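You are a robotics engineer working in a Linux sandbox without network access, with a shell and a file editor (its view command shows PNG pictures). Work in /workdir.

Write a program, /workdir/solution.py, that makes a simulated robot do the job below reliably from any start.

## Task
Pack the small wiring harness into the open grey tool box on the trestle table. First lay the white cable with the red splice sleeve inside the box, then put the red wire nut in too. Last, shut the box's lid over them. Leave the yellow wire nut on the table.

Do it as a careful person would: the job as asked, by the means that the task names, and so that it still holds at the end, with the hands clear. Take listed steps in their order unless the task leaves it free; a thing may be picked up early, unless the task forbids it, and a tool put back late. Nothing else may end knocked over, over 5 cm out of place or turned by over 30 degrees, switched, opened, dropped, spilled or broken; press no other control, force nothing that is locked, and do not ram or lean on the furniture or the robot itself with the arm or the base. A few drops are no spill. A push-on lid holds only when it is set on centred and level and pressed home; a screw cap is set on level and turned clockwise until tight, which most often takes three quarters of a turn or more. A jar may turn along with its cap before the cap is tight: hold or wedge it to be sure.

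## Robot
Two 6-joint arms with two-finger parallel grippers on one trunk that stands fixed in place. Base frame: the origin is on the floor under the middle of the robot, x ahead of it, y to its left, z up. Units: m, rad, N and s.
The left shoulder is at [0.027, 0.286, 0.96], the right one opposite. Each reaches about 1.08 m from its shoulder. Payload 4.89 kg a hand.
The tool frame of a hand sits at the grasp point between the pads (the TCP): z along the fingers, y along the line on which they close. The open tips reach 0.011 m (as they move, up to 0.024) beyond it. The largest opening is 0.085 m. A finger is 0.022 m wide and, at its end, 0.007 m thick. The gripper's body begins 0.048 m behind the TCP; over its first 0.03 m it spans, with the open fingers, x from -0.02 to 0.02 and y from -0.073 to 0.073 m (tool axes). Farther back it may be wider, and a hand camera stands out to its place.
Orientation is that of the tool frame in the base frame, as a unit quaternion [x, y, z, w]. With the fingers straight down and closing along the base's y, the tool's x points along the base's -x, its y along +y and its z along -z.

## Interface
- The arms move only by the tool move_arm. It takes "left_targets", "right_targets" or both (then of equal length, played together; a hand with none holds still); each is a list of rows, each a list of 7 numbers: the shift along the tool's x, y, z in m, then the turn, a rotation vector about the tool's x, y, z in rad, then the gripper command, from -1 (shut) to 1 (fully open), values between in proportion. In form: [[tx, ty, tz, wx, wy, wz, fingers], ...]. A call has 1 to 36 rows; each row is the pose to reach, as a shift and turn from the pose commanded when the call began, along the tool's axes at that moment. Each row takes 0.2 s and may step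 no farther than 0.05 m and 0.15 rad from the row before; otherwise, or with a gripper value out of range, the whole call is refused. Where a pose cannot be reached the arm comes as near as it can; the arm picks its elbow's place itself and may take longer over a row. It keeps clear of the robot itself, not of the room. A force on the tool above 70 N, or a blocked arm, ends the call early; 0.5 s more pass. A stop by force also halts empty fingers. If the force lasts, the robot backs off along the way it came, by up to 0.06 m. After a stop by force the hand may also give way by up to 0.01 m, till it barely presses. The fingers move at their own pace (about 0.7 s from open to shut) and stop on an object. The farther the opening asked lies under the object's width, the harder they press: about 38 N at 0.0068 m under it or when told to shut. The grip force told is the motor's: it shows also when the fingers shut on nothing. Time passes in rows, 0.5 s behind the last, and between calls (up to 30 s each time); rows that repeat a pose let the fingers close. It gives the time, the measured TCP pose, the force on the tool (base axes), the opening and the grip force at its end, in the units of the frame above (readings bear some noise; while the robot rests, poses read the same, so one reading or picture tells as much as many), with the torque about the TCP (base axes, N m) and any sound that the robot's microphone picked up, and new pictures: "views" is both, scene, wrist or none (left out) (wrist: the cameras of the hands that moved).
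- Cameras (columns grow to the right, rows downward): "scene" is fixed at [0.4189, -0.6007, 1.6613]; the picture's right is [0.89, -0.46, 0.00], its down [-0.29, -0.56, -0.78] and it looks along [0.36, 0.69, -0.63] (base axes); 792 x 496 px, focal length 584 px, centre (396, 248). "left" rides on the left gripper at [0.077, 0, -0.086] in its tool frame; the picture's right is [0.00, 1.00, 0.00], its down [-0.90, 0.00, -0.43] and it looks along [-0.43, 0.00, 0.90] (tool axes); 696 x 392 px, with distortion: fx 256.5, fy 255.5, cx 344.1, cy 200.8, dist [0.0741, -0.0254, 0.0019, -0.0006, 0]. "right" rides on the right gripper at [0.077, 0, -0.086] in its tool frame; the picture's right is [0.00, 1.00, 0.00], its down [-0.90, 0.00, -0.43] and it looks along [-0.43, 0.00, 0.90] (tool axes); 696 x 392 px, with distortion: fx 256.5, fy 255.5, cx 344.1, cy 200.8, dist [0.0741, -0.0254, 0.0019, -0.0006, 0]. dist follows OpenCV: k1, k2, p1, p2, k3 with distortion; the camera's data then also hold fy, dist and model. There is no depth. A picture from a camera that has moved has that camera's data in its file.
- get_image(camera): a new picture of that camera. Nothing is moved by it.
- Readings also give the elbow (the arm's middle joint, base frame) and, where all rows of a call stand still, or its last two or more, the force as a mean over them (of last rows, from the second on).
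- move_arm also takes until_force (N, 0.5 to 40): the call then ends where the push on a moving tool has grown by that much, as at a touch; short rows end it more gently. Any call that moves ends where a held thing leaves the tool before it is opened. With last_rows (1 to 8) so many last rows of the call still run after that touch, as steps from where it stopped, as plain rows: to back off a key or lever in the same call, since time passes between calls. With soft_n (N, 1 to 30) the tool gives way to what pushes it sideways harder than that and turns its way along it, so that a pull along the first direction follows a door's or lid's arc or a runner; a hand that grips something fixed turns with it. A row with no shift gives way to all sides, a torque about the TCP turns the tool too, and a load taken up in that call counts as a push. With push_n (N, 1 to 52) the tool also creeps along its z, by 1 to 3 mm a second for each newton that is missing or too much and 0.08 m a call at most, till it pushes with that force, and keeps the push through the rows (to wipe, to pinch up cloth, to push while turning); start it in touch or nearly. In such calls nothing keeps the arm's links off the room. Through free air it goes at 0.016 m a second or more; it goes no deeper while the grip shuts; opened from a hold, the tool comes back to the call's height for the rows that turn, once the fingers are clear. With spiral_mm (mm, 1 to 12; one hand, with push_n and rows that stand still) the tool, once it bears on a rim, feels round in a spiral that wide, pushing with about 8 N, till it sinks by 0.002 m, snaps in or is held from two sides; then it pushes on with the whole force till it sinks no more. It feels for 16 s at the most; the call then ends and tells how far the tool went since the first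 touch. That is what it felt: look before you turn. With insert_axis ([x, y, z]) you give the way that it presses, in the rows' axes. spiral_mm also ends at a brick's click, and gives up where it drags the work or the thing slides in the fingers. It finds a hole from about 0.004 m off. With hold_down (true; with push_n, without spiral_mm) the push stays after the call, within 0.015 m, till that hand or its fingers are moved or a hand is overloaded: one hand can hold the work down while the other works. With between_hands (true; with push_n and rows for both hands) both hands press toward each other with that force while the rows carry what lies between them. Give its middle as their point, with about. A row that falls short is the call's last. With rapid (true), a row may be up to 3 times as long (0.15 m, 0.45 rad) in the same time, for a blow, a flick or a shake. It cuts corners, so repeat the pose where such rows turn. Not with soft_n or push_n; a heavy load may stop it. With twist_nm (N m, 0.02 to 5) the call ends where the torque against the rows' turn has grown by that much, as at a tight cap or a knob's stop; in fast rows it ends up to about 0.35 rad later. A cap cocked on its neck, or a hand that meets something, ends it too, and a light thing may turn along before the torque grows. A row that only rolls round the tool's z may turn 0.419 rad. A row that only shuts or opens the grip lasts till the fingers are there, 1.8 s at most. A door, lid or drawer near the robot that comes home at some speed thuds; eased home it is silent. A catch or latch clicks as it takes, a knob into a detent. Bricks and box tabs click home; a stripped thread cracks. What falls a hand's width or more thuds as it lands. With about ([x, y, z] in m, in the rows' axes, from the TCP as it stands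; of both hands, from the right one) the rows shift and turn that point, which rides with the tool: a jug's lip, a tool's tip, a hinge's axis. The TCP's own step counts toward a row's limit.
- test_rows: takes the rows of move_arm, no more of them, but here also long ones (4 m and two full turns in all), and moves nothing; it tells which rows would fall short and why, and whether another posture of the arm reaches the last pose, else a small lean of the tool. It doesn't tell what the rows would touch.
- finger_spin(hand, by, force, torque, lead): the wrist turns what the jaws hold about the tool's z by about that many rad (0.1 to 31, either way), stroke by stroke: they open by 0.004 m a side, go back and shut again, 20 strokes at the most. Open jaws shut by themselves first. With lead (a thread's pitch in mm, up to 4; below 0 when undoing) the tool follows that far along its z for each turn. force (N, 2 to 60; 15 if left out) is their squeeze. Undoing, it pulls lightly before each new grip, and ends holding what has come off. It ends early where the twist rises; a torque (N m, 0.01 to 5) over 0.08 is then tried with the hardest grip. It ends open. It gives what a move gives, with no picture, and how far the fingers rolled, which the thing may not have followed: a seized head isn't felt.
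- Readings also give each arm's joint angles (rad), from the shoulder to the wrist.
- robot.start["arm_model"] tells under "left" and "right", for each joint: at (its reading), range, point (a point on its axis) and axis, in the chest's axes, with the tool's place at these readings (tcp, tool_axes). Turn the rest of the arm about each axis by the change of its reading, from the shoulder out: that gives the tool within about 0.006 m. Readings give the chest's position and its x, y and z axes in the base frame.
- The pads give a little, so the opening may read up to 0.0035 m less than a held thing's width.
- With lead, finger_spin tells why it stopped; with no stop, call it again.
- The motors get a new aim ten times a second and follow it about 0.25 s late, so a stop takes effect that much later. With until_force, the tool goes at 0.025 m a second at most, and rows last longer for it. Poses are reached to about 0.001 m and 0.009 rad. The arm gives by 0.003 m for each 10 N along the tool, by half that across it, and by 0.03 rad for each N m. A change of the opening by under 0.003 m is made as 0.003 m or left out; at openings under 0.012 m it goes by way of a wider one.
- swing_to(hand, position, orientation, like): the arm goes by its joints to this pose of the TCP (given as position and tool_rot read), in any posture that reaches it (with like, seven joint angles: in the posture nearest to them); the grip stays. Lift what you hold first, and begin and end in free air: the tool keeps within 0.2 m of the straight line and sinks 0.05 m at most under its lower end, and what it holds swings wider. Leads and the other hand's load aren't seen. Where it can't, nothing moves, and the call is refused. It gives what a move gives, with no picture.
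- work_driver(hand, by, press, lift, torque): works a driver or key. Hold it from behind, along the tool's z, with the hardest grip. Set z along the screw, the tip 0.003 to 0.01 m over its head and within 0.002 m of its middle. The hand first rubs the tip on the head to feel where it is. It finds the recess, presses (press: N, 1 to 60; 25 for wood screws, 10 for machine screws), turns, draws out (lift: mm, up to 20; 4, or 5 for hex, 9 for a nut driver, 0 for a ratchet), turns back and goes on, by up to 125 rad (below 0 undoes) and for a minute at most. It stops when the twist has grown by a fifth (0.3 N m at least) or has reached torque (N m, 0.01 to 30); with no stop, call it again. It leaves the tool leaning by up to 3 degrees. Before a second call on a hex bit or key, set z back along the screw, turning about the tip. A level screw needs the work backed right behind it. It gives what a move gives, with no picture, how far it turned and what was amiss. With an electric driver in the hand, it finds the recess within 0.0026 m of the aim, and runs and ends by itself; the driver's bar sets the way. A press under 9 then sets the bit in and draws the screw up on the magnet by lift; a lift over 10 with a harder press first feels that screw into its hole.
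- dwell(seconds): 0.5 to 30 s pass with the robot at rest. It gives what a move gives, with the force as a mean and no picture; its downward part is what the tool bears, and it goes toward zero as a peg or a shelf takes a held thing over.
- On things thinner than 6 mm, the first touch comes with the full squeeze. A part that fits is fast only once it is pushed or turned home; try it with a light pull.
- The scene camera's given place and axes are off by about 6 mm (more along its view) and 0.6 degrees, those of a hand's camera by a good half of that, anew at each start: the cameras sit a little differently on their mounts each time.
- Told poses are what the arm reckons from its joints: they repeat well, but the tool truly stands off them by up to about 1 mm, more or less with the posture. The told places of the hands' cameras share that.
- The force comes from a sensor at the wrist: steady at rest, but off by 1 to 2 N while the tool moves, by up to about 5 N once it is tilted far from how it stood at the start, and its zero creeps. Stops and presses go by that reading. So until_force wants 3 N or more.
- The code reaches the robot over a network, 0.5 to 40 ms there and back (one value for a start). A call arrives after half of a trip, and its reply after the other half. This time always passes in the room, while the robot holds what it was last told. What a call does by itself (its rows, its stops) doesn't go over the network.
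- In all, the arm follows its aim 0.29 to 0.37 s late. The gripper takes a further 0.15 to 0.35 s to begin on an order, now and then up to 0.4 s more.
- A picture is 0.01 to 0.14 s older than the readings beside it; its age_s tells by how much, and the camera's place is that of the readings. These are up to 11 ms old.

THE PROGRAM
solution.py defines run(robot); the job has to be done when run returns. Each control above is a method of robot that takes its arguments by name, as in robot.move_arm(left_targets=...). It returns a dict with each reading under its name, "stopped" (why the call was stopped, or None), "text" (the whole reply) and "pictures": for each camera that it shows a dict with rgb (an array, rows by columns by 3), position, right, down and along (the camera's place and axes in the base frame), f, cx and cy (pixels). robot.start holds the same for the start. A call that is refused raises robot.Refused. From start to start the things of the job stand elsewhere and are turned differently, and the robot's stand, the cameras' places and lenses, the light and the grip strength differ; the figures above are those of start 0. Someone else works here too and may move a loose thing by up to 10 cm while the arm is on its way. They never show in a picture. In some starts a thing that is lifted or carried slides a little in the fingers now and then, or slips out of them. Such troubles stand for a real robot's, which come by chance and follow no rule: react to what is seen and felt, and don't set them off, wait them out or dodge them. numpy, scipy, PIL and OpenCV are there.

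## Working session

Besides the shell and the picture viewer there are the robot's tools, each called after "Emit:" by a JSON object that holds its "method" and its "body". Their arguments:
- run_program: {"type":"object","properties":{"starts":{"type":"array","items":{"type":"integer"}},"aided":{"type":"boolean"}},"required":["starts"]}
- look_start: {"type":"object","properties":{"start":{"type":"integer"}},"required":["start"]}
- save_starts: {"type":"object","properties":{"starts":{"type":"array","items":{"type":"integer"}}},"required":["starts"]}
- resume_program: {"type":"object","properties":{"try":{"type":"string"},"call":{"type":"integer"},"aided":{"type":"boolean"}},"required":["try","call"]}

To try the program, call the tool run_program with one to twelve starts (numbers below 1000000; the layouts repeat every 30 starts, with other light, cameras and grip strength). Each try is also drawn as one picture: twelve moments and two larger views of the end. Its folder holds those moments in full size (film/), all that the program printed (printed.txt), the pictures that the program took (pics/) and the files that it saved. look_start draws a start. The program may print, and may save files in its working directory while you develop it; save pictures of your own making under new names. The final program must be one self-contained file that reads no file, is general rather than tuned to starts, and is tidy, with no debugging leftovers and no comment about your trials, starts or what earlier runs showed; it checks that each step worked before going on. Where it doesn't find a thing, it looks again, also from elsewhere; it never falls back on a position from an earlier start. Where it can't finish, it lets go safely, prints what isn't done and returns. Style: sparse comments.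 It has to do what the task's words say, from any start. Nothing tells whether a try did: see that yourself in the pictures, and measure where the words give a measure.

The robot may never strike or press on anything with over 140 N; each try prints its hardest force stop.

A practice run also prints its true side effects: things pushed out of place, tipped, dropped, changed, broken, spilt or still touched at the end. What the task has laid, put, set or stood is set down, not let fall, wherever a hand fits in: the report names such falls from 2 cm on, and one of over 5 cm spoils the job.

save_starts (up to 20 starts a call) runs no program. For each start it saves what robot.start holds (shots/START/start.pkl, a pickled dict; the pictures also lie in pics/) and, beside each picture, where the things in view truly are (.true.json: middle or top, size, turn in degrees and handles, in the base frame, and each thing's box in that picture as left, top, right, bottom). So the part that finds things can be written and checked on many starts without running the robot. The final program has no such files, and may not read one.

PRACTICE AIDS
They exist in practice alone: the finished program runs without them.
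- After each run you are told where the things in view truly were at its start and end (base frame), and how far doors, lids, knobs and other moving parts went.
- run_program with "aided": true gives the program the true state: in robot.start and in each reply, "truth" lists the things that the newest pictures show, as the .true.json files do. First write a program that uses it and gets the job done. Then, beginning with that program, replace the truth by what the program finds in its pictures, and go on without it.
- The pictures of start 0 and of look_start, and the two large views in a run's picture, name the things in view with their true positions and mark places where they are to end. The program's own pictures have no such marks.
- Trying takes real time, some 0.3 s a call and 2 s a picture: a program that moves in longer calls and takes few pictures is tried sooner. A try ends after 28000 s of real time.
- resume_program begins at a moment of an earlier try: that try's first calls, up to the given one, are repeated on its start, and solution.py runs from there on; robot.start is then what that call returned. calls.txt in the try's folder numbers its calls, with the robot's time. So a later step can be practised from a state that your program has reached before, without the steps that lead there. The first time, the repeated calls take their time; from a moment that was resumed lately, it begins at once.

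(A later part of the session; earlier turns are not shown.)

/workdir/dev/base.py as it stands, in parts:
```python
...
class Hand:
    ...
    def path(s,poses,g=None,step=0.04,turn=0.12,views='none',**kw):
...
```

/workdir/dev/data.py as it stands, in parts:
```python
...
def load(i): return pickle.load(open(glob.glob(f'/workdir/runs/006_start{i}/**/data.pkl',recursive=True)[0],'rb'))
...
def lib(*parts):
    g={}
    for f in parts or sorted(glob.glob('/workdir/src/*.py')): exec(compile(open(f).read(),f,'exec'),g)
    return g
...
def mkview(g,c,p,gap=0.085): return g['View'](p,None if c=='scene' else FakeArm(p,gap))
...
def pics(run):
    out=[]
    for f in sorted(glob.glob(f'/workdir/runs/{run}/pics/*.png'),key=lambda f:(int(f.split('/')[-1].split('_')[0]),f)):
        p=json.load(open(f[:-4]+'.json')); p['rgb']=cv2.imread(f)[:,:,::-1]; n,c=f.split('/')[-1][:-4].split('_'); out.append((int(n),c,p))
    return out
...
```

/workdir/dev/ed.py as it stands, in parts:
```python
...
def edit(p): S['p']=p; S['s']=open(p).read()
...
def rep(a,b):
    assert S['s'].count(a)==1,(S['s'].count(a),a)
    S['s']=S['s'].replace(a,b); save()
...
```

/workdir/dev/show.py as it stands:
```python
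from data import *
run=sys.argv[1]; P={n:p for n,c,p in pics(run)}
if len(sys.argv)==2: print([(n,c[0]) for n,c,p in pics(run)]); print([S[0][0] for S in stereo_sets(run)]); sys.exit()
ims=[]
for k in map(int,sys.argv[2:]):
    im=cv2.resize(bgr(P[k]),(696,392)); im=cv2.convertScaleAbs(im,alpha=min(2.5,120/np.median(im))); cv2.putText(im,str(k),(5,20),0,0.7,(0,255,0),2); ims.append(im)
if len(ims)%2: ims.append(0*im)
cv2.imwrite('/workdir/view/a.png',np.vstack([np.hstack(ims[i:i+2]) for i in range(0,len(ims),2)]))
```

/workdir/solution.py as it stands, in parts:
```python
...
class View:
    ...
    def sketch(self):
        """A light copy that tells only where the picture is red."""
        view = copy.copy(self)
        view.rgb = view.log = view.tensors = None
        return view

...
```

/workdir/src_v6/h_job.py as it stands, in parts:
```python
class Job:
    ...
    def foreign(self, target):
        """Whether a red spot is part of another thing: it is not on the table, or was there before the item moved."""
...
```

Emit:
{"method": "run_program", "body": {"starts": [207,205,184,189,194,203], "aided": true}}

```text
start 207: the program ran to its end; ended at 383 s after 144 calls; force stops 0; side effects: table wirenut1 was dropped, not set down; wire nut was let fall 16 cm into its place; picture: runs/042_start207/film.png
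truly, at the start (base frame, m): sleeved cable splice middle [0.692, 0.15, 0.78], turned -117.0 degrees; tool box middle [0.692, -0.284, 0.836], turned 88.0 degrees; wire nut middle [0.97, 0.379, 0.788], turned 41.0 degrees; tool box lid middle [0.517, -0.278, 0.992], turned to 105.0 degrees (shut 0.0, open 105.0)
truly, at the end (base frame, m): sleeved cable splice middle [0.683, -0.236, 0.784], turned -122.0 degrees; tool box middle [0.692, -0.284, 0.836], turned 88.0 degrees; wire nut middle [0.678, -0.119, 0.786], turned -124.0 degrees; tool box lid middle [0.694, -0.284, 0.942], turned to -0.0 degrees (shut 0.0, open 105.0)
truly, parts that move: tool box lid turns from 0 (shut) to 105 (open) degrees: 105 at the start, -0 to 105 on the way, -0 at the end; screw gun chuck turns from 0 (shut) to 360 (open) degrees: -0 at the start, -0 to -0 on the way, -0 at the end; screw gun direction switch slides from 0 (shut) to 8 (open) mm: 0 at the start, 0 to 0 on the way, 0 at the end; screw gun trigger slides from 0 (shut) to 8 (open) mm: -0 at the start, -0 to -0 on the way, -0 at the end; third cleat screw slides from 0 (shut) to 16 (open) mm: -0 at the start, -0 to -0 on the way, -0 at the end; second cleat screw slides from 0 (shut) to 10 (open) mm: 0 at the start, 0 to 0 on the way, 0 at the end; first cleat screw slides from 0 (shut) to 10 (open) mm: 0 at the start, 0 to 0 on the way, 0 at the end; pack six release button turns from 0 (shut) to 12 (open) degrees: -0 at the start, -0 to -0 on the way, -0 at the end

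start 205: the program ran to its end; ended at 496 s after 241 calls; force stops 0; side effects: table wirenut1 was dropped, not set down; wire nut was let fall 16 cm into its place; picture: runs/042_start205/film.png
truly, at the start (base frame, m): sleeved cable splice middle [0.763, 0.423, 0.78], turned -27.0 degrees; tool box middle [0.747, -0.077, 0.836], turned 92.0 degrees; wire nut middle [1.035, 0.341, 0.788], turned 99.0 degrees; tool box lid middle [0.572, -0.084, 0.992], turned to 105.0 degrees (shut 0.0, open 105.0)
truly, at the end (base frame, m): sleeved cable splice middle [0.727, -0.003, 0.785], turned 63.0 degrees; tool box middle [0.747, -0.077, 0.837], turned 92.0 degrees; wire nut middle [0.777, 0.333, 0.788], turned 21.0 degrees; tool box lid middle [0.572, -0.084, 0.992], turned to 105.0 degrees (shut 0.0, open 105.0)
truly, parts that move: tool box lid turns from 0 (shut) to 105 (open) degrees: 105 at the start, 105 to 105 on the way, 105 at the end; screw gun chuck turns from 0 (shut) to 360 (open) degrees: -0 at the start, -0 to -0 on the way, -0 at the end; first cleat screw slides from 0 (shut) to 10 (open) mm: 0 at the start, 0 to 0 on the way, 0 at the end; second cleat screw slides from 0 (shut) to 10 (open) mm: 0 at the start, 0 to 0 on the way, 0 at the end; third cleat screw slides from 0 (shut) to 16 (open) mm: -0 at the start, -0 to -0 on the way, -0 at the end; screw gun direction switch slides from 0 (shut) to 8 (open) mm: 0 at the start, 0 to 0 on the way, 0 at the end; screw gun trigger slides from 0 (shut) to 8 (open) mm: -0 at the start, -0 to -0 on the way, -0 at the end; pack five release button turns from 0 (shut) to 12 (open) degrees: -0 at the start, -0 to -0 on the way, -0 at the end
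Not done: put the red wire nut in, shut the lid (the red wire nut was not found)

start 184: the program ran to its end; ended at 329 s after 145 calls; force stops 0; side effects: none; picture: runs/042_start184/film.png
truly, at the start (base frame, m): sleeved cable splice middle [0.792, 0.269, 0.78], turned 124.0 degrees; tool box middle [0.74, -0.1, 0.836], turned -90.0 degrees; wire nut middle [0.88, 0.221, 0.788], turned 137.0 degrees; tool box lid middle [0.915, -0.1, 0.992], turned to 105.0 degrees (shut 0.0, open 105.0)
truly, at the end (base frame, m): sleeved cable splice middle [0.739, -0.049, 0.784], turned 105.0 degrees; tool box middle [0.74, -0.1, 0.836], turned -90.0 degrees; wire nut middle [0.739, -0.199, 0.792], turned -87.0 degrees; tool box lid middle [0.739, -0.1, 0.942], turned to -0.0 degrees (shut 0.0, open 105.0)
truly, parts that move: tool box lid turns from 0 (shut) to 105 (open) degrees: 105 at the start, -0 to 105 on the way, -0 at the end; screw gun chuck turns from 0 (shut) to 360 (open) degrees: -0 at the start, -0 to -0 on the way, -0 at the end; screw gun direction switch slides from 0 (shut) to 8 (open) mm: 0 at the start, 0 to 0 on the way, 0 at the end; screw gun trigger slides from 0 (shut) to 8 (open) mm: -0 at the start, -0 to -0 on the way, -0 at the end; pack five release button turns from 0 (shut) to 12 (open) degrees: -0 at the start, -0 to -0 on the way, -0 at the end; third cleat screw slides from 0 (shut) to 16 (open) mm: -0 at the start, -0 to -0 on the way, -0 at the end; second cleat screw slides from 0 (shut) to 10 (open) mm: 0 at the start, 0 to 0 on the way, 0 at the end; first cleat screw slides from 0 (shut) to 10 (open) mm: 0 at the start, 0 to 0 on the way, 0 at the end

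start 189: the program ran to its end; ended at 322 s after 141 calls; force stops 0; side effects: table wirenut1 was dropped, not set down; wire nut was let fall 16 cm into its place; picture: runs/042_start189/film.png
truly, at the start (base frame, m): sleeved cable splice middle [0.724, 0.197, 0.78], turned -93.0 degrees; tool box middle [0.708, -0.14, 0.836], turned 91.0 degrees; wire nut middle [0.835, 0.197, 0.788], turned 173.0 degrees; tool box lid middle [0.533, -0.145, 0.992], turned to 105.0 degrees (shut 0.0, open 105.0)
truly, at the end (base frame, m): sleeved cable splice middle [0.688, -0.095, 0.784], turned -90.0 degrees; tool box middle [0.708, -0.14, 0.836], turned 92.0 degrees; wire nut middle [0.721, -0.118, 0.786], turned -154.0 degrees; tool box lid middle [0.709, -0.14, 0.942], turned to -0.0 degrees (shut 0.0, open 105.0)
truly, parts that move: tool box lid turns from 0 (shut) to 105 (open) degrees: 105 at the start, -0 to 105 on the way, -0 at the end; screw gun chuck turns from 0 (shut) to 360 (open) degrees: -0 at the start, -0 to -0 on the way, -0 at the end; screw gun direction switch slides from 0 (shut) to 8 (open) mm: 0 at the start, 0 to 0 on the way, 0 at the end; screw gun trigger slides from 0 (shut) to 8 (open) mm: -0 at the start, -0 to -0 on the way, -0 at the end; pack five release button turns from 0 (shut) to 12 (open) degrees: -0 at the start, -0 to -0 on the way, -0 at the end; third cleat screw slides from 0 (shut) to 16 (open) mm: -0 at the start, -0 to -0 on the way, -0 at the end; second cleat screw slides from 0 (shut) to 10 (open) mm: 0 at the start, 0 to 0 on the way, 0 at the end; first cleat screw slides from 0 (shut) to 10 (open) mm: 0 at the start, 0 to 0 on the way, 0 at the end

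start 194: the program ran to its end; ended at 357 s after 156 calls; force stops 0; side effects: table wirenut1 was dropped, not set down; wire nut was let fall 16 cm into its place; picture: runs/042_start194/film.png
truly, at the start (base frame, m): sleeved cable splice middle [0.782, 0.384, 0.78], turned 161.0 degrees; tool box middle [0.717, -0.06, 0.836], turned 82.0 degrees; wire nut middle [0.886, 0.254, 0.788], turned 3.0 degrees; tool box lid middle [0.544, -0.035, 0.992], turned to 105.0 degrees (shut 0.0, open 105.0)
truly, at the end (base frame, m): sleeved cable splice middle [0.694, 0.017, 0.784], turned -83.0 degrees; tool box middle [0.717, -0.06, 0.836], turned 82.0 degrees; wire nut middle [0.747, 0.038, 0.786], turned 141.0 degrees; tool box lid middle [0.718, -0.06, 0.942], turned to -0.0 degrees (shut 0.0, open 105.0)
truly, parts that move: tool box lid turns from 0 (shut) to 105 (open) degrees: 105 at the start, -0 to 105 on the way, -0 at the end; screw gun chuck turns from 0 (shut) to 360 (open) degrees: -0 at the start, -0 to -0 on the way, -0 at the end; third cleat screw slides from 0 (shut) to 16 (open) mm: -0 at the start, -0 to -0 on the way, -0 at the end; screw gun direction switch slides from 0 (shut) to 8 (open) mm: 0 at the start, 0 to 0 on the way, 0 at the end; first cleat screw slides from 0 (shut) to 10 (open) mm: 0 at the start, 0 to 0 on the way, 0 at the end; second cleat screw slides from 0 (shut) to 10 (open) mm: 0 at the start, 0 to 0 on the way, 0 at the end; screw gun trigger slides from 0 (shut) to 8 (open) mm: -0 at the start, -0 to -0 on the way, -0 at the end; pack five release button turns from 0 (shut) to 12 (open) degrees: -0 at the start, -0 to -0 on the way, -0 at the end

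start 203: the program ran to its end; ended at 376 s after 169 calls; force stops 0; side effects: table wirenut1 on the floor; picture: runs/042_start203/film.png
truly, at the start (base frame, m): sleeved cable splice middle [0.7, 0.359, 0.78], turned 100.0 degrees; tool box middle [0.74, -0.15, 0.836], turned -90.0 degrees; wire nut middle [1.038, 0.303, 0.788], turned 3.0 degrees; tool box lid middle [0.915, -0.15, 0.992], turned to 105.0 degrees (shut 0.0, open 105.0)
truly, at the end (base frame, m): sleeved cable splice middle [0.736, -0.096, 0.784], turned 61.0 degrees; tool box middle [0.74, -0.15, 0.837], turned -90.0 degrees; wire nut middle [0.299, -0.014, 0.007], turned 95.0 degrees; tool box lid middle [0.915, -0.15, 0.992], turned to 105.0 degrees (shut 0.0, open 105.0)
truly, parts that move: tool box lid turns from 0 (shut) to 105 (open) degrees: 105 at the start, 105 to 105 on the way, 105 at the end; screw gun chuck turns from 0 (shut) to 360 (open) degrees: -0 at the start, -0 to -0 on the way, -0 at the end; second cleat screw slides from 0 (shut) to 10 (open) mm: 0 at the start, 0 to 0 on the way, 0 at the end; first cleat screw slides from 0 (shut) to 10 (open) mm: 0 at the start, 0 to 0 on the way, 0 at the end; third cleat screw slides from 0 (shut) to 16 (open) mm: -0 at the start, -0 to -0 on the way, -0 at the end; pack five release button turns from 0 (shut) to 12 (open) degrees: -0 at the start, -0 to -0 on the way, -0 at the end; screw gun trigger slides from 0 (shut) to 8 (open) mm: -0 at the start, -0 to -0 on the way, -0 at the end; screw gun direction switch slides from 0 (shut) to 8 (open) mm: 0 at the start, 0 to 0 on the way, 0 at the end
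Not done: put the red wire nut in, shut the lid (the red wire nut was not found)
```

```bash
cd /workdir && wc -l solution.py && diff -rq src src_v6; grep "measure\|HOOK\|pack " runs/042_start205/log.txt | cut -c1-170; python3 dev/show.py 042_start205 | tail -1; grep -n "homes" src/h_job.py
```

```text
1339 solution.py
[  47.3]    measure (1.0s) the cable [0.7622 0.4225 0.7834] r 1.00 yaw 153 ground 0.775 miss 0.6 pts 741 ERR [-0.8 -0.5  3.4]
[  84.0]    measure (1.0s) the cable [0.7807 0.3893 0.7834] r 1.00 yaw 134 ground 0.775 miss 0.6 pts 2025 ERR [-1.3  0.3  3.4]
[ 130.6]    measure (0.9s) the cable [0.8045 0.3189 0.7831] r 1.00 yaw 179 ground 0.775 miss 0.6 pts 1902 ERR [-0.5  0.9  2.1]
[ 175.9]  pack (10.9s) the cable [0.078  0.0208 0.026 ]
[ 194.4]    measure (1.2s) the red wire nut [1.0336 0.3409 0.783 ] r 1.00 yaw 92 ground 0.775 miss 0.5 pts 6414 ERR [-1.4 -0.1 -5. ]
[ 233.9]    HOOK[0.99 0.34]->[1.029 0.381 0.782]
[ 259.0]    measure (1.0s) the red wire nut [1.0272 0.3789 0.7829] r 1.00 yaw 88 ground 0.775 miss 0.3 pts 7788 ERR [-1.8 -2.1  0.9]
[ 297.1]    HOOK[0.98 0.37]->[0.777 0.333 0.788]
[ 327.3]    measure (0.1s) the red wire nut at [0.7781 0.3328 0.782 ] rating 1.00: none
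[ 438.0]    measure (0.1s) the red wire nut at [0.7798 0.3337 0.782 ] rating 1.00: none
[15, 43, 73, 109, 147, 185, 239]
7:        self.homes = {}  # where each item was first found, and the pictures taken until then
116:        if target.item not in self.homes or any(np.linalg.norm(spot - home) < 0.035 for home, _ in self.homes.values()):
118:        before = [red_near(view, spot, 0.008)[0] for view in self.homes[target.item][1]
294:            self.homes.setdefault(item, (target.centre, list(self.views)))
```

```bash
cd /workdir && python3 - <<'EOF'
import sys; sys.path.insert(0,'dev')
from ed import *
edit('src/h_job.py')
rep("        self.homes = {}  # where each item was first found, and the pictures taken until then\n",
"        self.earlier = {}  # the pictures taken until each item was first found\n        self.found = []  # every place where an item has been measured\n")
rep("if target.item not in self.homes or any(np.linalg.norm(spot - home) < 0.035 for home, _ in self.homes.values()):",
    "if target.item not in self.earlier or any(np.linalg.norm(spot - place) < 0.035 for place in self.found):")
rep("self.homes[target.item][1]","self.earlier[target.item]")
rep("            self.homes.setdefault(item, (target.centre, list(self.views)))\n",
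    "            self.earlier.setdefault(item, list(self.views))\n            self.found.append(target.centre)\n")
EOF
cat > dev/t_205.py <<'EOF'
from data import *
g=lib(); np.set_printoptions(precision=3,suppress=True)
class Rb: start=pickle.load(open('/workdir/shots/25/start.pkl','rb'))
job=g['Job'](Rb); job.plan.box=box=g['Box'](0.747,-0.077,np.radians(92))
P=pics('042_start205'); idx={q[0]:i for i,q in enumerate(P)}
job.earlier[g['Nut']]=[mkview(g,c,p).sketch() for n,c,p in P[:idx[147]+6]][-30:]
V=[mkview(g,c,p) for _,c,p in P[idx[239]:idx[239]+6]]
seen=[s for s in (g['best_near'](g['Nut'],v,box,np.array([.778,.333,.782]),0.025) for v in V) if s]
t=g['Target'](g['Nut'],[s.patch for s in seen],box); print(len(seen),t.centre,t.miss)
job.found=[np.array([.7622,.4225,.7834]),np.array([1.0336,.3409,.783])]; print('first places only: foreign',job.foreign(t))
job.found+=[np.array([.7807,.3893,.7834]),np.array([.8045,.3189,.7831])]; print('all places: foreign',job.foreign(t))
EOF
(cd dev && python3 t_205.py); rm -rf src_v7; cp -r src src_v7; ./build.sh final; awk 'length>125' solution.py | wc -l; python3 -m pyflakes solution.py 2>&1 | head -5; md5sum solution.py; diff src_v5/e_plan.py src/e_plan.py | grep -c '^>' ; sed -n '/def take/,/def pick/p;/def bring/,/def keep_clear_of/p' solution.py
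```

```text
6 [0.776 0.333 0.801] 0.00047271906772975304
first places only: foreign True
all places: foreign True
1341 solution.py
0
python3.13: No module named pyflakes
ce0d756b40d773b95ff95e155536db79  solution.py
71
    def take(self, target, hold):
        """Grip the item and ease it off its place; if it is caught on something, put it back. Returns whether it came."""
        item, arm, (out, lift) = target.item, hold.arm, self.plan.way_out(target, hold)
        arm.grip(0)
        self.gripped.setdefault(item, target.centre)
        level, force = arm.p[2], min(4.0 + len(self.plan.tried), 10.0)
        if item.fits(arm.gap):
            arm.shift(0.003 * unit(lift))
            if out.any():
                arm.shift(out, step=0.003, ease=False, until_force=force)
            if not arm.shift(lift, step=0.005, ease=False, until_force=force):
                return True
        if item.fits(arm.gap):
            arm.shift((level - arm.p[2]) / lift[2] * lift, step=0.003, ease=False, until_force=10.0)
        arm.grip(item.opening)
        return False

    def pick(self, target, hold, watch):
    def bring(self, target, inside, watch):
        """One try at getting an item into the box; returns where to look for it next, and its seat if it was set down."""
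        fallen = np.linalg.norm(target.centre - self.gripped.get(target.item, target.centre)) > 0.01
        target.standing = target.standing and not fallen
        hold, relay = self.choose_hold(target)
        if not hold:
            self.rake(target, -0.006)
            return target.centre, None
        awkward = hold.awkward and (fallen and watch or len(self.plan.tried) > 2)
        if awkward and self.rake(target, 0.001) or not self.pick(target, hold, watch):
            return target.centre, None
        self.plan.tried.clear()
        seat = self.place(target, hold, relay)
        if not seat:
            return np.r_[hold.arm.p[:2], TABLE], None
        if not (inside or relay):
            self.vacated = np.array([[*target.centre[:2], target.ground]]), target.clutter
        return seat.centre, seat

    def pack(self, item):
        hint = seat = None
        retries = 4  # for laying down anew what has fallen into the box
        for _ in range(14):
            laid = seat and self.plan.box.holds(seat.centre)
            seen = laid and best_near(item, self.look(seat.arm), self.plan.box, hint, 0.04)
            if seen and self.plan.box.holds(seen.place):
                return self.keep_clear_of(item.line(seen.place, seat.axis))
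            target = self.locate(item, hint, 5 if laid else 32)
            if not target and laid:
                return self.keep_clear_of(item.line(seat.centre, seat.axis))
            if not target:
                raise Failed(item.name + " was not found")
            inside = bool(self.plan.box.holds(target.centre) and target.ground < TABLE + 0.02)
            retries -= inside
            if inside and (laid or retries < 0):
                return self.keep_clear_of(item.line(target.centre, target.axis))
            # If it is found again at the same place, it was only hidden from the hand's camera.
            watch = hint is None or np.linalg.norm(target.centre - hint) > 0.005
            self.earlier.setdefault(item, list(self.views))
            self.found.append(target.centre)
            hint, seat = self.bring(target, inside, watch)
            self.seen[item].clear()
        raise Failed(item.name + " could not be picked up")

    def keep_clear_of(self, points):
```

```bash
cd /workdir && ls && md5sum solution.py && wc -l solution.py src/*.py && cat build.sh
```

```text
build.sh
dev
pics
runs
shots
solution.py
src
src_v1
src_v2
src_v3
src_v4
src_v5
src_v6
src_v7
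start0
view
ce0d756b40d773b95ff95e155536db79  solution.py
  1341 solution.py
    58 src/a_head.py
    69 src/b_box.py
   131 src/c_view.py
   149 src/d_arm.py
   266 src/e_plan.py
   102 src/f_findbox.py
   195 src/g_findred.py
   371 src/h_job.py
  2682 total
#!/bin/sh
cd /workdir
if [ "$1" = final ]; then cat src/*.py > solution.py; else cat src/*.py dev/trace.py > solution.py; fi
if [ "$1" = hook ]; then echo "DROPS = $2" >> solution.py; cat dev/hook.py >> solution.py; fi
python3 -c "import ast;ast.parse(open('solution.py').read())" && wc -l solution.py
```

```bash
cd /workdir && cat src/g_findred.py
```

```text
def redness(log):
    return log[..., 0] - log[..., 1] - 0.7 * np.abs(log[..., 1] - log[..., 2])


def yellowness(log):
    return log[..., 1] - log[..., 2] - 0.2 - np.maximum(np.abs(log[..., 0] - log[..., 1] - 0.3) - 0.1, 0)


def red_near(view, points, reach):
    """Whether a picture shows red within some distance of each point."""
    offsets = np.column_stack(grid(*[np.linspace(-reach, reach, 5)] * 2)) @ view.axes[:2]
    return view.red[view.index(view.project(points[:, None] + offsets))].any(1)


class Patch:
    """A connected patch of one colour in a picture."""

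    def __init__(self, view, pixels, peak):
        self.view, self.pixels, self.peak = view, pixels, peak
        self.middle = pixels.mean(0)
        self.ray = view.ray(self.middle)

    def place(self, z):
        return self.view.at_height(self.middle, z)

    def area(self, z):
        """The area that it turns to the camera if it lies at this height."""
        return len(self.pixels) * self.view.scale(self.place(z)) ** 2 * (self.ray @ self.view.axes[2])

    def shape(self, z):
        """Its long axis, length and width on a level plane."""
        spreads, axes = np.linalg.eigh(np.cov(self.view.at_height(self.pixels, z)[:, :2].T))
        width, length = np.sqrt(12 * np.maximum(spreads, 0))
        return np.r_[axes[:, 1], 0], length, width

    def alone(self, z, on_wood):
        """The share of its outline that borders on a plain ground."""
        reach = max(2.0, 0.004 / self.view.scale(self.place(z)))
        spokes = heading(np.linspace(0, 2 * np.pi, 24, endpoint=False))[:, :2]
        rim = self.pixels[(self.pixels @ spokes.T).argmax(0)]
        ring = self.view.index(rim + (reach + 1) * spokes)
        around, own = self.view.log[ring], np.median(self.view.log[self.view.index(self.pixels)], 0)
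        wood = np.clip((around[:, 1] - own[1]) / 0.35, 0, 1) * (around[:, 0] > around[:, 2] + 0.03) if on_wood else 1
        return (self.view.clear[ring] * (redness(around) < 0.25) * wood).mean()

    def white_end(self, z):
        """How much whiter than its sides a line is that goes on from one of its ends."""
        axis = self.shape(z)[0]
        ways = heading(np.arctan2(axis[1], axis[0]) + np.radians(np.add.outer([0, 180], [-8, -4, 0, 4, 8]).ravel()))
        lines = self.place(z) + np.linspace(0.038, 0.078, 10)[:, None, None] * ways
        middle, left, right = (self.view.colours(lines + d * np.cross(UP, ways))[..., 2] for d in (0, 0.01, -0.01))
        return np.median(middle - np.maximum(left, right), 0).max()


def patches(view, measure=redness):
    value = measure(view.log)
    labels, _ = ndimage.label(value > 0.38, np.ones((3, 3)))
    found = []
    for number, window in enumerate(ndimage.find_objects(labels), 1):
        inside = labels[window] == number
        if inside.sum() >= 5 and value[window][inside].max() > 0.52:
            pixels = (np.argwhere(inside) + [window[0].start, window[1].start])[:, ::-1].astype(float)
            patch = Patch(view, pixels, float(value[window][inside].max()))
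            if patch.ray[2] < -0.25 and view.clear[view.index(patch.middle)]:
                found.append(patch)
    return found


def within(value, low, high, slack):
    """1 inside a range, fading to 0 at `slack` outside it."""
    return float(np.clip(1 - max(low - value, value - high, 0) / slack, 0, 1))


class Item:
    """A thing to pack. Its red mark shows `mark` above what it lies on.

    It may be gripped `aside` from its middle; `gaps` are the openings that hold it.
    """

    mark, opening = 0.007, 0.036

    @classmethod
    def line(cls, centre, axis):
        return centre + np.arange(-cls.half_length, cls.half_length + 0.001, 0.01)[:, None] * axis

    @classmethod
    def fits(cls, gap):
        return cls.gaps[0] < gap < cls.gaps[1]


class Cable(Item):
    name, half_length, aside, gaps = "the cable", 0.08, 0.02, (0.004, 0.02)

    @staticmethod
    def rate(patch, z, on_wood):
        _, length, width = patch.shape(z)
        return (within(length, 0.044, 0.056, 0.03) * within(width, 0.013, 0.023, 0.008)
                * within(patch.white_end(z), 0.28, 9, 0.2) * within(patch.peak, 0.8, 9, 0.4))


class Nut(Item):
    name, half_length, aside, gaps = "the red wire nut", 0.0, 0.003, (0.004, 0.03)

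    @staticmethod
    def rate(patch, z, on_wood):
        """On its side it shows larger, like the end of a red handle: then it must lie quite free."""
        (_, length, width), area, alone = patch.shape(z), patch.area(z), patch.alone(z, on_wood)
        upright = within(area, 1.2e-4, 3.6e-4, 1.2e-4) * within(width, 0.008, 0.018, 0.005) * within(alone, 0.75, 1, 0.6)
        lying = within(area, 2.4e-4, 5.6e-4, 1.2e-4) * within(width, 0.008, 0.025, 0.005) * within(alone, 0.92, 1, 0.17)
        return max(upright, lying) * within(length, 0, 0.038, 0.012) * within(patch.peak, 0.8, 9, 0.4)


Sighting = namedtuple("Sighting", "rating place patch")


def sightings(item, view, box):
    """The patches of a picture that may be the item."""
    found = []
    for patch in patches(view):
        inside = box.holds(patch.place(TABLE + 0.013))
        z = TABLE + item.mark + Box.FLOOR * inside
        rating = item.rate(patch, z, not inside)
        if rating > 0.05:
            found.append(Sighting(rating, patch.place(z), patch))
    return found


def best_near(item, view, box, point, reach):
    """The likeliest sighting whose line of sight passes near a point, or None."""
    def miss(sighting):
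        return np.linalg.norm(np.cross(point - view.eye, sighting.patch.ray)) / reach

    near = [sighting for sighting in sightings(item, view, box) if sighting.rating > 0.2 and miss(sighting) < 1]
    return max(near, key=lambda sighting: sighting.rating / (1 + miss(sighting)), default=None)


def triangulate(marks, height=None):
    """The point that the patches show, the camera's shift on its mount, and the worst miss."""
    across = [np.eye(3) - np.outer(patch.ray, patch.ray) for patch in marks]
    rows = np.array([a @ np.hstack([np.eye(3), -patch.view.axes.T]) for a, patch in zip(across, marks)])
    sides = np.array([a @ patch.view.eye for a, patch in zip(across, marks)])
    trust = np.array([0, 0, 0.3 if height else 0, 0.15, 0.15, 0.15])
    prior = trust * [0, 0, height or 0, 0, 0, 0]
    fit = np.linalg.lstsq(np.vstack([*rows, np.diag(trust)]), np.r_[sides.ravel(), prior], rcond=None)[0]
    return fit[:3], fit[3:], np.linalg.norm(rows @ fit - sides, axis=1).max()


class Target:
    """An item as measured from close by, with the outlines of what stands around it."""

    def __init__(self, item, marks, box):
        self.item = item
        self.centre, self.mount, self.miss = triangulate(marks)
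        self.ground = TABLE + Box.FLOOR * box.holds(self.centre)
        if abs(self.centre[2] - self.ground) < 0.024:
            self.centre, self.mount, _ = triangulate(marks, self.ground + item.mark)
        else:
            self.ground = self.centre[2] - item.mark
        self.axis = marks[0].shape(self.centre[2])[0]
        self.bearing = np.arctan2(self.axis[1], self.axis[0])
        self.standing = np.median([patch.area(self.centre[2]) for patch in marks]) < 3.4e-4
        self.height = 0.026 if self.standing else 0.015
        self.clutter = np.zeros((0, 3))

    def offset(self, points):
        """Level vectors from the item's middle line."""
        d = (points - self.centre) * [1, 1, 0]
        along = np.clip(d @ self.axis, -self.item.half_length, self.item.half_length)
        return d - along[..., None] * self.axis

    def shows_in(self, view):
        """Whether the item's red is still where it was measured."""
        top = np.r_[self.centre[:2], self.ground + self.height - 0.006]
        along = np.array([-0.15, 0.15]) * self.item.half_length
        return red_near(view, top + np.outer(along, self.axis), 0.006).all()

    def survey(self, views):
        shift = self.mount @ views[0].axes
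        points = relief(views, self.centre)
        red, points = red_near(views[0], points, 0.004), points + shift
        heights = points[:, 2] - self.ground
        own = (np.linalg.norm(self.offset(points), axis=1) < 0.012 + 0.006 * red) & (heights < self.height + 0.004)
        points = points[~own & (heights > 0.008)]
        long = spatial.cKDTree(points[:, :2]).query_ball_point(points[:, :2], 0.018, return_length=True) >= 24
        edges = points[long | (points[:, 2] > self.ground + 0.016)]
        edges[:, 2] = np.maximum(edges[:, 2], self.ground + 0.035)
        # Seen from the item, what lies just beyond an edge is taken to be solid too.
        tops = [edges + depth * unit(self.offset(edges)) for depth in (0, 0.006, 0.012)]
        for patch in patches(views[0], yellowness):
            if 0.4e-4 < patch.area(self.centre[2]) < 5e-4:
                rim = patch.place(TABLE + 0.012) + shift + 0.018 * heading(np.linspace(0, 2 * np.pi, 24))
                tops.append(rim + 0.02 * UP)
        self.clutter = np.concatenate(tops)
```

```bash
cd /workdir && cat src/h_job.py
```

```text
class Job:
    def __init__(self, robot):
        self.robot, self.plan = robot, Planner()
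        self.arms = [Arm(robot, name) for name in ("left", "right")]
        self.seen = {Cable: [], Nut: []}  # picture by picture, the rated places where an item may be
        self.views = deque(maxlen=30)
        self.earlier = {}  # the pictures taken until each item was first found
        self.found = []  # every place where an item has been measured
        self.gripped = {}  # where the fingers first closed on each item
        self.packed = np.zeros((0, 3))  # points over what lies in the box
        self.scene_error = np.zeros(3)
        self.vacated = self.held = None

    def look(self, arm=None):
        camera = arm.name if arm else "scene"
        view = View(self.robot.get_image(camera=camera)["pictures"][camera], arm)
        if not arm:
            view.eye -= self.scene_error
        if self.plan.box:
            self.note(view)
        return view

    def note(self, view):
        self.views.append(view.sketch())
        for item, seen in self.seen.items():
            seen.append([(rating, place) for rating, place, _ in sightings(item, view, self.plan.box)
                         if min(np.linalg.norm((place - arm.base)[:2]) for arm in self.arms) < 1.12])

    def go(self, arm, goals, hand):
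        """Move to the first of the poses to which there is a clear path; returns that pose, or None."""
        for goal in goals[:8]:
            path = self.plan.route(arm, goal, hand)
            if path:
                stopped = arm.move(*path)
                return None if stopped or np.linalg.norm(arm.p - goal[0]) > 0.01 else goal
        return None

    def park(self, arm):
        rest = np.array([0.35, 0.38 * arm.side, 1.28]), frame(-UP, [-1, 0, 0])
        if np.linalg.norm(arm.p - rest[0]) > 0.02:
            self.go(arm, [rest], hand_balls(arm.gap))

    def use(self, arm):
        self.park(self.arms[arm is self.arms[0]])

    def nearest_arms(self, place):
        return self.arms if place[1] > -0.15 else self.arms[::-1]

    def find_box(self):
        """Look from high above with each camera both ways up, from new places as long as the box is in doubt."""
        views = [View(self.robot.start["pictures"][arm.name], arm) for arm in self.arms]
        for x, y, slant in ((0.58, 0.2, 0.36), (0.66, 0.3, 0.3), (0.45, 0.15, 0.5)):
            for way, arm in itertools.product((-1, 1), self.arms):
                R = frame([slant, 0, -1], [way, 0, 0]) @ turn([0, CAMERA_PITCH, 0])
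                arm.move((np.array([x, y * arm.side, 1.34]) - R @ CAMERA, R))
                views.append(self.look(arm))
            scene = self.look()
            fits = search_box(views[-4:] + [scene])
            box, score = fits[0]
            if score > max([0.24] + [rival for other, rival in fits if box.apart(other) > 0.07]) + 0.03:
                self.plan.box = box = mean_fit(views[-4:], box)
                shown = [fit for fit, _ in search_box([scene], box.origin[:2], (0.05, 0.05)) if fit.apart(box) < 0.07]
                self.scene_error = (shown + [box])[0].origin - box.origin
                for view in views + [scene]:
                    self.note(view)
                return
        raise Failed("the tool box was not found")

    def box_moved(self, arm):
        """Look whether the box still stands where it did, and follow it if not."""
        views, known = [self.look(arm), self.look()], self.plan.box
        nearby = known.pose + 0.003 * np.column_stack(grid(range(-5, 6), range(-5, 6), (-5, 0, 5)))
        stays = box_score(views, known, nearby, 1.0).max()
        for box, score in search_box(views, known.origin[:2], (0.14, 0.14)):
            if score > max(stays + 0.1, 0.27) and 0.035 < box.apart(known) < 0.25:
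                self.packed = box.world(known.local(self.packed))
                self.plan.box = box
                return True
        return False

    def look_at(self, place, used, higher):
        """Bring a hand's camera over a place, away from the eyes used before; returns the arm and its viewpoints."""
        hand = hand_balls(FULL_GAP)
        for arm in self.nearest_arms(place):
            viewpoints = self.plan.viewpoints(arm, place, hand, higher)
            fresh = [(p, R) for p, R in viewpoints
                     if all(np.linalg.norm((p + R @ CAMERA - eye)[:2]) > 0.04 for eye in used)]
            if fresh:
                self.use(arm)
                arm.opening = FULL_GAP
                if self.go(arm, fresh, hand):
                    used.append(arm.p + arm.R @ CAMERA)
                    return arm, viewpoints
        return None, []

    def measure(self, item, arm, viewpoints, first):
        """Measure a sighting from several sides; returns the target if it proves to be the item."""
        p, R, views = arm.p, arm.R, [first.patch.view]
        for shift in STEREO:
            arm.move((p + shift, R))
            views.append(self.look(arm))
        # Seen with the hand turned about, the error of the camera's mount changes sides and cancels.
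        turned = sorted(viewpoints[:600], key=lambda pose: round(max(pose[1][:, 1] @ R[:, 1], -0.4), 1))
        extra = [self.look(arm)] if self.go(arm, turned, hand_balls(FULL_GAP)) else []
        seen = list(filter(None, (best_near(item, view, self.plan.box, first.place, 0.025) for view in views + extra)))
        if len(seen) < 4:
            return None
        target = Target(item, [sighting.patch for sighting in seen], self.plan.box)
        if target.miss > 0.004 or np.mean([sighting.rating for sighting in seen]) < 0.3 or self.foreign(target):
            return None
        target.survey(views)
        return target

    def foreign(self, target):
        """Whether a red spot is part of another thing: it is not on the table, or was there before the item moved."""
        spot, rise = target.centre[None], target.ground - TABLE
        if target.item not in self.earlier or any(np.linalg.norm(spot - place) < 0.035 for place in self.found):
            return abs(rise) > 0.01
        before = [red_near(view, spot, 0.008)[0] for view in self.earlier[target.item]
                  if view.sees(spot)[0] and not self.plan.box.hides(spot, view.eye)[0]]
        if rise > 0.01:
            return any(before) or len(before) < 3
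        return rise < -0.01 or sum(before) > 0.4 * len(before)

    def likely_places(self, item):
        """Places where the item seemed to be, weighted by how many pictures agree and how new they are."""
        seen = self.seen[item]
        for age, found in enumerate(reversed(seen)):
            for rating, place in found:
                support = sum(max([r for r, other in view if np.linalg.norm(other - place) < 0.035], default=0)
                              for view in seen)
                yield rating * np.sqrt(support) * 0.95 ** age, place

    def locate(self, item, hint, looks):
        """Examine the likeliest places first, then look over the table and the box from higher up."""
        sweep = [np.array([x, y, TABLE]) for x in (0.45, 0.7, 0.95) for y in (-0.4, -0.1, 0.15, 0.4)]
        sweep += list(self.plan.box.world([[-0.1, 0, 0], [0.1, 0, 0]]))
        visited, eyes = [], []
        for _ in range(looks):
            last = visited[-1] if visited else self.arms[0].p
            options = [(0.1 - 0.03 * np.linalg.norm(place - last), place, 0.17) for place in sweep]
            options += [(weight, place, 0) for weight, place in self.likely_places(item)]
            options += [] if hint is None else [(9, hint, 0)]
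            visits = [sum(np.linalg.norm((place - old)[:2]) < 0.035 for old in visited) for _, place, _ in options]
            _, place, higher = options[np.argmax([option[0] * 0.02 ** count for option, count in zip(options, visits)])]
            visited.append(place)
            arm, viewpoints = self.look_at(place, eyes, higher)
            first = arm and best_near(item, self.look(arm), self.plan.box, place, 0.045)
            target = first and not higher and self.measure(item, arm, viewpoints, first)
            if target:
                return target
        return None

    def site(self, relay):
        """The spots to set an item down on, and points over what lies around them."""
        return self.vacated if relay else (self.plan.box.floor(), self.packed)

    def choose_hold(self, target):
        """The best hold to bring an item into the box or, as a relay for the other hand, to where the last one lay."""
        for relay in (False, True) if self.vacated else (False,):
            holds = []
            for arm in self.nearest_arms(target.centre):
                if all(hold.cost > 0.025 for hold in holds):
                    holds += filter(None, [self.plan.handling(arm, target, self.site(relay))])
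            if holds:
                return min(holds, key=lambda hold: hold.cost), relay
        return None, False

    @staticmethod
    def lower(arm, p, R, force=6.0):
        """Approach a low pose with a guard on the force, the last centimetre slowly; returns why it stopped short."""
        slow = p + 0.012 * unit(arm.p - p)
        return (arm.move((slow, R), step=0.02, ease=False, until_force=force)
                or arm.move((p, R), step=0.0015, ease=False, until_force=4.0))

    def take(self, target, hold):
        """Grip the item and ease it off its place; if it is caught on something, put it back. Returns whether it came."""
        item, arm, (out, lift) = target.item, hold.arm, self.plan.way_out(target, hold)
        arm.grip(0)
        self.gripped.setdefault(item, target.centre)
        level, force = arm.p[2], min(4.0 + len(self.plan.tried), 10.0)
        if item.fits(arm.gap):
            arm.shift(0.003 * unit(lift))
            if out.any():
                arm.shift(out, step=0.003, ease=False, until_force=force)
            if not arm.shift(lift, step=0.005, ease=False, until_force=force):
                return True
        if item.fits(arm.gap):
            arm.shift((level - arm.p[2]) / lift[2] * lift, step=0.003, ease=False, until_force=10.0)
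        arm.grip(item.opening)
        return False

    def pick(self, target, hold, watch):
        """Grasp and lift the item, watching on the way down that it stays put; returns whether it is in the hand."""
        def gone():
            return "gone" if watch and not target.shows_in(self.look(arm)) else None

        item, arm, (p, R) = target.item, hold.arm, hold.grasp
        top, near = (self.plan.above(p, R), R), (p - 0.055 * R[:, 2], R)
        self.use(arm)
        arm.opening, stopped = item.opening, "no way"
        if self.go(arm, [top], hand_balls(arm.gap)):
            stopped = arm.move(near, step=0.02, ease=False, until_force=6.0) or gone() or self.lower(arm, p, R) or gone()
            self.held = hold if not stopped and self.take(target, hold) else None
            if arm.move(top, step=0.02):
                arm.move(top, step=0.02)
        if not item.fits(arm.gap):
            self.held = None
        if stopped != "gone":
            self.plan.tried += list(finger_tips(p, R, item.opening))
        return bool(self.held)

    def rake(self, target, least_room):
        """Draw an item away from what keeps the open hand from it; returns whether there was room to."""
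        for arm in self.nearest_arms(target.centre):
            for start, end, R in self.plan.rakes(arm, target, least_room)[:3]:
                self.use(arm)
                arm.opening = 0
                if self.go(arm, [(self.plan.above(start, R), R)], hand_balls(0)):
                    self.lower(arm, start + 0.018 * UP, R)
                    arm.shift((start[2] - arm.p[2]) * UP, step=0.0015, ease=False, until_force=6.0)
                    arm.shift(end - start, step=0.003, ease=False, until_force=8.0)
                    arm.move((self.plan.above(arm.p, R), R), step=0.02)
                    self.plan.tried.clear()
                    return True
        return False

    def set_down(self, arm, item, seat):
        """Lower the held item until it bears on something, and let go at the seat's level; returns whether it did."""
        top, laid = arm.p, False
        for force in (6.0, 12.0):
            self.lower(arm, seat.p + 0.002 * seat.R[:, 2], seat.R, force)
            laid = item.fits(arm.gap) and arm.p[2] < seat.p[2] + 0.02
            if laid or not item.fits(arm.gap):
                self.held = None
                arm.grip(item.opening)
                break
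        arm.move((top, seat.R), step=0.02)
        return laid

    def place(self, target, hold, relay):
        """Carry the item to a seat and set it down; returns the seat, or None if the item slipped on the way."""
        item, arm = target.item, hold.arm
        for attempt in range(5):
            seats = self.plan.seats(arm, target, hold.grasp, hold.hand, self.site(relay))[attempt:]
            tops = [(self.plan.above(seat.p, seat.R), seat.R) for seat in seats]
            top = self.go(arm, tops, hold.hand)
            if item.fits(arm.gap) and not self.box_moved(arm) and top:
                seat = next(seat for seat, other in zip(seats, tops) if other is top)
                if self.set_down(arm, item, seat):
                    return seat
            if not (self.held and item.fits(arm.gap)):
                self.held = None
                return None
        raise Failed(item.name + " could not be set down")

    def bring(self, target, inside, watch):
        """One try at getting an item into the box; returns where to look for it next, and its seat if it was set down."""
        fallen = np.linalg.norm(target.centre - self.gripped.get(target.item, target.centre)) > 0.01
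        target.standing = target.standing and not fallen
        hold, relay = self.choose_hold(target)
        if not hold:
            self.rake(target, -0.006)
            return target.centre, None
        awkward = hold.awkward and (fallen and watch or len(self.plan.tried) > 2)
        if awkward and self.rake(target, 0.001) or not self.pick(target, hold, watch):
            return target.centre, None
        self.plan.tried.clear()
        seat = self.place(target, hold, relay)
        if not seat:
            return np.r_[hold.arm.p[:2], TABLE], None
        if not (inside or relay):
            self.vacated = np.array([[*target.centre[:2], target.ground]]), target.clutter
        return seat.centre, seat

    def pack(self, item):
        hint = seat = None
        retries = 4  # for laying down anew what has fallen into the box
        for _ in range(14):
            laid = seat and self.plan.box.holds(seat.centre)
            seen = laid and best_near(item, self.look(seat.arm), self.plan.box, hint, 0.04)
            if seen and self.plan.box.holds(seen.place):
                return self.keep_clear_of(item.line(seen.place, seat.axis))
            target = self.locate(item, hint, 5 if laid else 32)
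            if not target and laid:
                return self.keep_clear_of(item.line(seat.centre, seat.axis))
            if not target:
                raise Failed(item.name + " was not found")
            inside = bool(self.plan.box.holds(target.centre) and target.ground < TABLE + 0.02)
            retries -= inside
            if inside and (laid or retries < 0):
                return self.keep_clear_of(item.line(target.centre, target.axis))
            # If it is found again at the same place, it was only hidden from the hand's camera.
            watch = hint is None or np.linalg.norm(target.centre - hint) > 0.005
            self.earlier.setdefault(item, list(self.views))
            self.found.append(target.centre)
            hint, seat = self.bring(target, inside, watch)
            self.seen[item].clear()
        raise Failed(item.name + " could not be picked up")

    def keep_clear_of(self, points):
        self.packed = np.vstack([self.packed, points + 0.015 * UP])

    @staticmethod
    def lid_height(arm):
        """Feel for the lid under the finger tips; returns how far it stands above shut, or None."""
        shut = TABLE + Box.HINGE[2] + Box.LID_DEPTH + lowest_tip(arm.R, 0)
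        if not arm.shift((shut - 0.012 - arm.p[2]) * UP, step=0.0015, ease=False, until_force=3.0):
            return None
        return arm.p[2] - shut

    def latch(self, arm):
        """Press the lid onto its catch, harder each time, until it stays down."""
        height = self.lid_height(arm)
        for force in (15.0, 28.0, 40.0, 52.0):
            if height is None:
                break
            arm.send(np.zeros((8, 6)), push_n=force)
            arm.shift(0.02 * UP)
            height = self.lid_height(arm)
            if height is not None and height < 0.003:
                return True
        return False

    def reach_behind_lid(self):
        """Bring the shut fingers of one hand behind the lid; returns the arm and the poses of its sweep."""
        sweeps = [(cost, poses, arm) for arm in self.arms for cost, poses in self.plan.lid_sweeps(arm)[:4]]
        for _, poses, arm in sorted(sweeps, key=lambda sweep: sweep[0]):
            self.use(arm)
            arm.opening = 0
            if self.go(arm, poses[:1], hand_balls(0)):
                return arm, poses[1:]
        raise Failed("the lid is out of reach")

    def shut_lid(self):
        for _ in range(4):
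            arm, poses = self.reach_behind_lid()
            if self.box_moved(arm):
                continue
            shut = (not arm.move(poses[0], step=0.02, until_force=6.0)
                    and not arm.move(*poses[1:], step=0.03, ease=False, until_force=20.0) and self.latch(arm))
            arm.shift(-0.07 * arm.R[:, 2])
            if shut:
                return
            self.park(arm)
        raise Failed("the lid could not be shut")

    def finish(self):
        """Put back whatever is still held, and draw the hands clear."""
        if self.held:
            arm, (p, R) = self.held.arm, self.held.grasp
            self.go(arm, [(self.plan.above(p, R), R)], self.held.hand)
            top, R = arm.p, arm.R
            self.lower(arm, top + (p[2] - top[2]) / R[2, 2] * R[:, 2], R)
            arm.grip(Item.opening)
            arm.move((top, R), step=0.02)
        for arm in self.arms if self.plan.box else ():
            self.park(arm)


def run(robot):
    job = Job(robot)
    steps = [("find the tool box", job.find_box), ("lay the cable in the box", lambda: job.pack(Cable)),
             ("put the red wire nut in", lambda: job.pack(Nut)), ("shut the lid", job.shut_lid)]
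    try:
        while steps:
            steps[0][1]()
            steps.pop(0)
    except (Failed, robot.Refused) as error:
        print(f"Not done: {', '.join(name for name, _ in steps)} ({error})")
    job.finish()
```

```bash
cd /workdir && cat dev/t_205.py; echo ------; cat dev/show.py; echo ------; ls runs | tail -20; ls runs/042_start205; ls runs/042_start205/pics | tail -30; ls dev
```

```text
from data import *
g=lib(); np.set_printoptions(precision=3,suppress=True)
class Rb: start=pickle.load(open('/workdir/shots/25/start.pkl','rb'))
job=g['Job'](Rb); job.plan.box=box=g['Box'](0.747,-0.077,np.radians(92))
P=pics('042_start205'); idx={q[0]:i for i,q in enumerate(P)}
job.earlier[g['Nut']]=[mkview(g,c,p).sketch() for n,c,p in P[:idx[147]+6]][-30:]
V=[mkview(g,c,p) for _,c,p in P[idx[239]:idx[239]+6]]
seen=[s for s in (g['best_near'](g['Nut'],v,box,np.array([.778,.333,.782]),0.025) for v in V) if s]
t=g['Target'](g['Nut'],[s.patch for s in seen],box); print(len(seen),t.centre,t.miss)
job.found=[np.array([.7622,.4225,.7834]),np.array([1.0336,.3409,.783])]; print('first places only: foreign',job.foreign(t))
job.found+=[np.array([.7807,.3893,.7834]),np.array([.8045,.3189,.7831])]; print('all places: foreign',job.foreign(t))
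------
from data import *
run=sys.argv[1]; P={n:p for n,c,p in pics(run)}
if len(sys.argv)==2: print([(n,c[0]) for n,c,p in pics(run)]); print([S[0][0] for S in stereo_sets(run)]); sys.exit()
ims=[]
for k in map(int,sys.argv[2:]):
    im=cv2.resize(bgr(P[k]),(696,392)); im=cv2.convertScaleAbs(im,alpha=min(2.5,120/np.median(im))); cv2.putText(im,str(k),(5,20),0,0.7,(0,255,0),2); ims.append(im)
if len(ims)%2: ims.append(0*im)
cv2.imwrite('/workdir/view/a.png',np.vstack([np.hstack(ims[i:i+2]) for i in range(0,len(ims),2)]))
------
040_start192
040_start195
040_start196
040_start202
040_start205
040_start207
041_start195
041_start251
041_start286
041_start297
041_start315
041_start316
041_start341
041_start345
042_start184
042_start189
042_start194
042_start203
042_start205
042_start207
calls.txt
film
film.png
log.txt
pics
printed.txt
solution.py
245_left.json
245_left.png
247_left.json
247_left.png
249_left.json
249_left.png
252_left.json
252_left.png
254_left.json
254_left.png
256_left.json
256_left.png
258_left.json
258_left.png
260_left.json
260_left.png
262_left.json
262_left.png
264_left.json
264_left.png
266_left.json
266_left.png
268_left.json
268_left.png
271_left.json
271_left.png
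274_right.json
274_right.png
277_left.json
277_left.png
base.py
brief.py
cases.py
collect.py
data.py
e1.py
ed.py
fake.py
hook.py
hook2.py
hook3.py
hook4.py
kin.py
lay.py
montage.py
rep.py
sets.py
show.py
ss.py
t1.py
t_187.py
t_199.py
t_202.py
t_205.py
t_286.py
t_all.py
t_before.py
t_between.py
t_box.py
t_box2.py
t_box3.py
t_box4.py
t_breadth.py
t_closed.py
t_ends.py
t_env.py
t_feat.py
t_feat2.py
t_fp.py
t_grasp.py
t_hand.py
t_hard.py
t_hold.py
t_lying.py
t_mc.py
t_mem.py
t_moved.py
t_near.py
t_nuts.py
t_old.py
t_out.py
t_plan.py
t_plan2.py
t_rake.py
t_rate.py
t_rate2.py
t_raw.py
t_reach.py
t_red.py
t_rel2.py
t_relief.py
t_ring.py
t_ring2.py
t_same.py
t_seat.py
t_tri.py
t_wall.py
t_wire.py
t_yel.py
tab.py
trace.py
```

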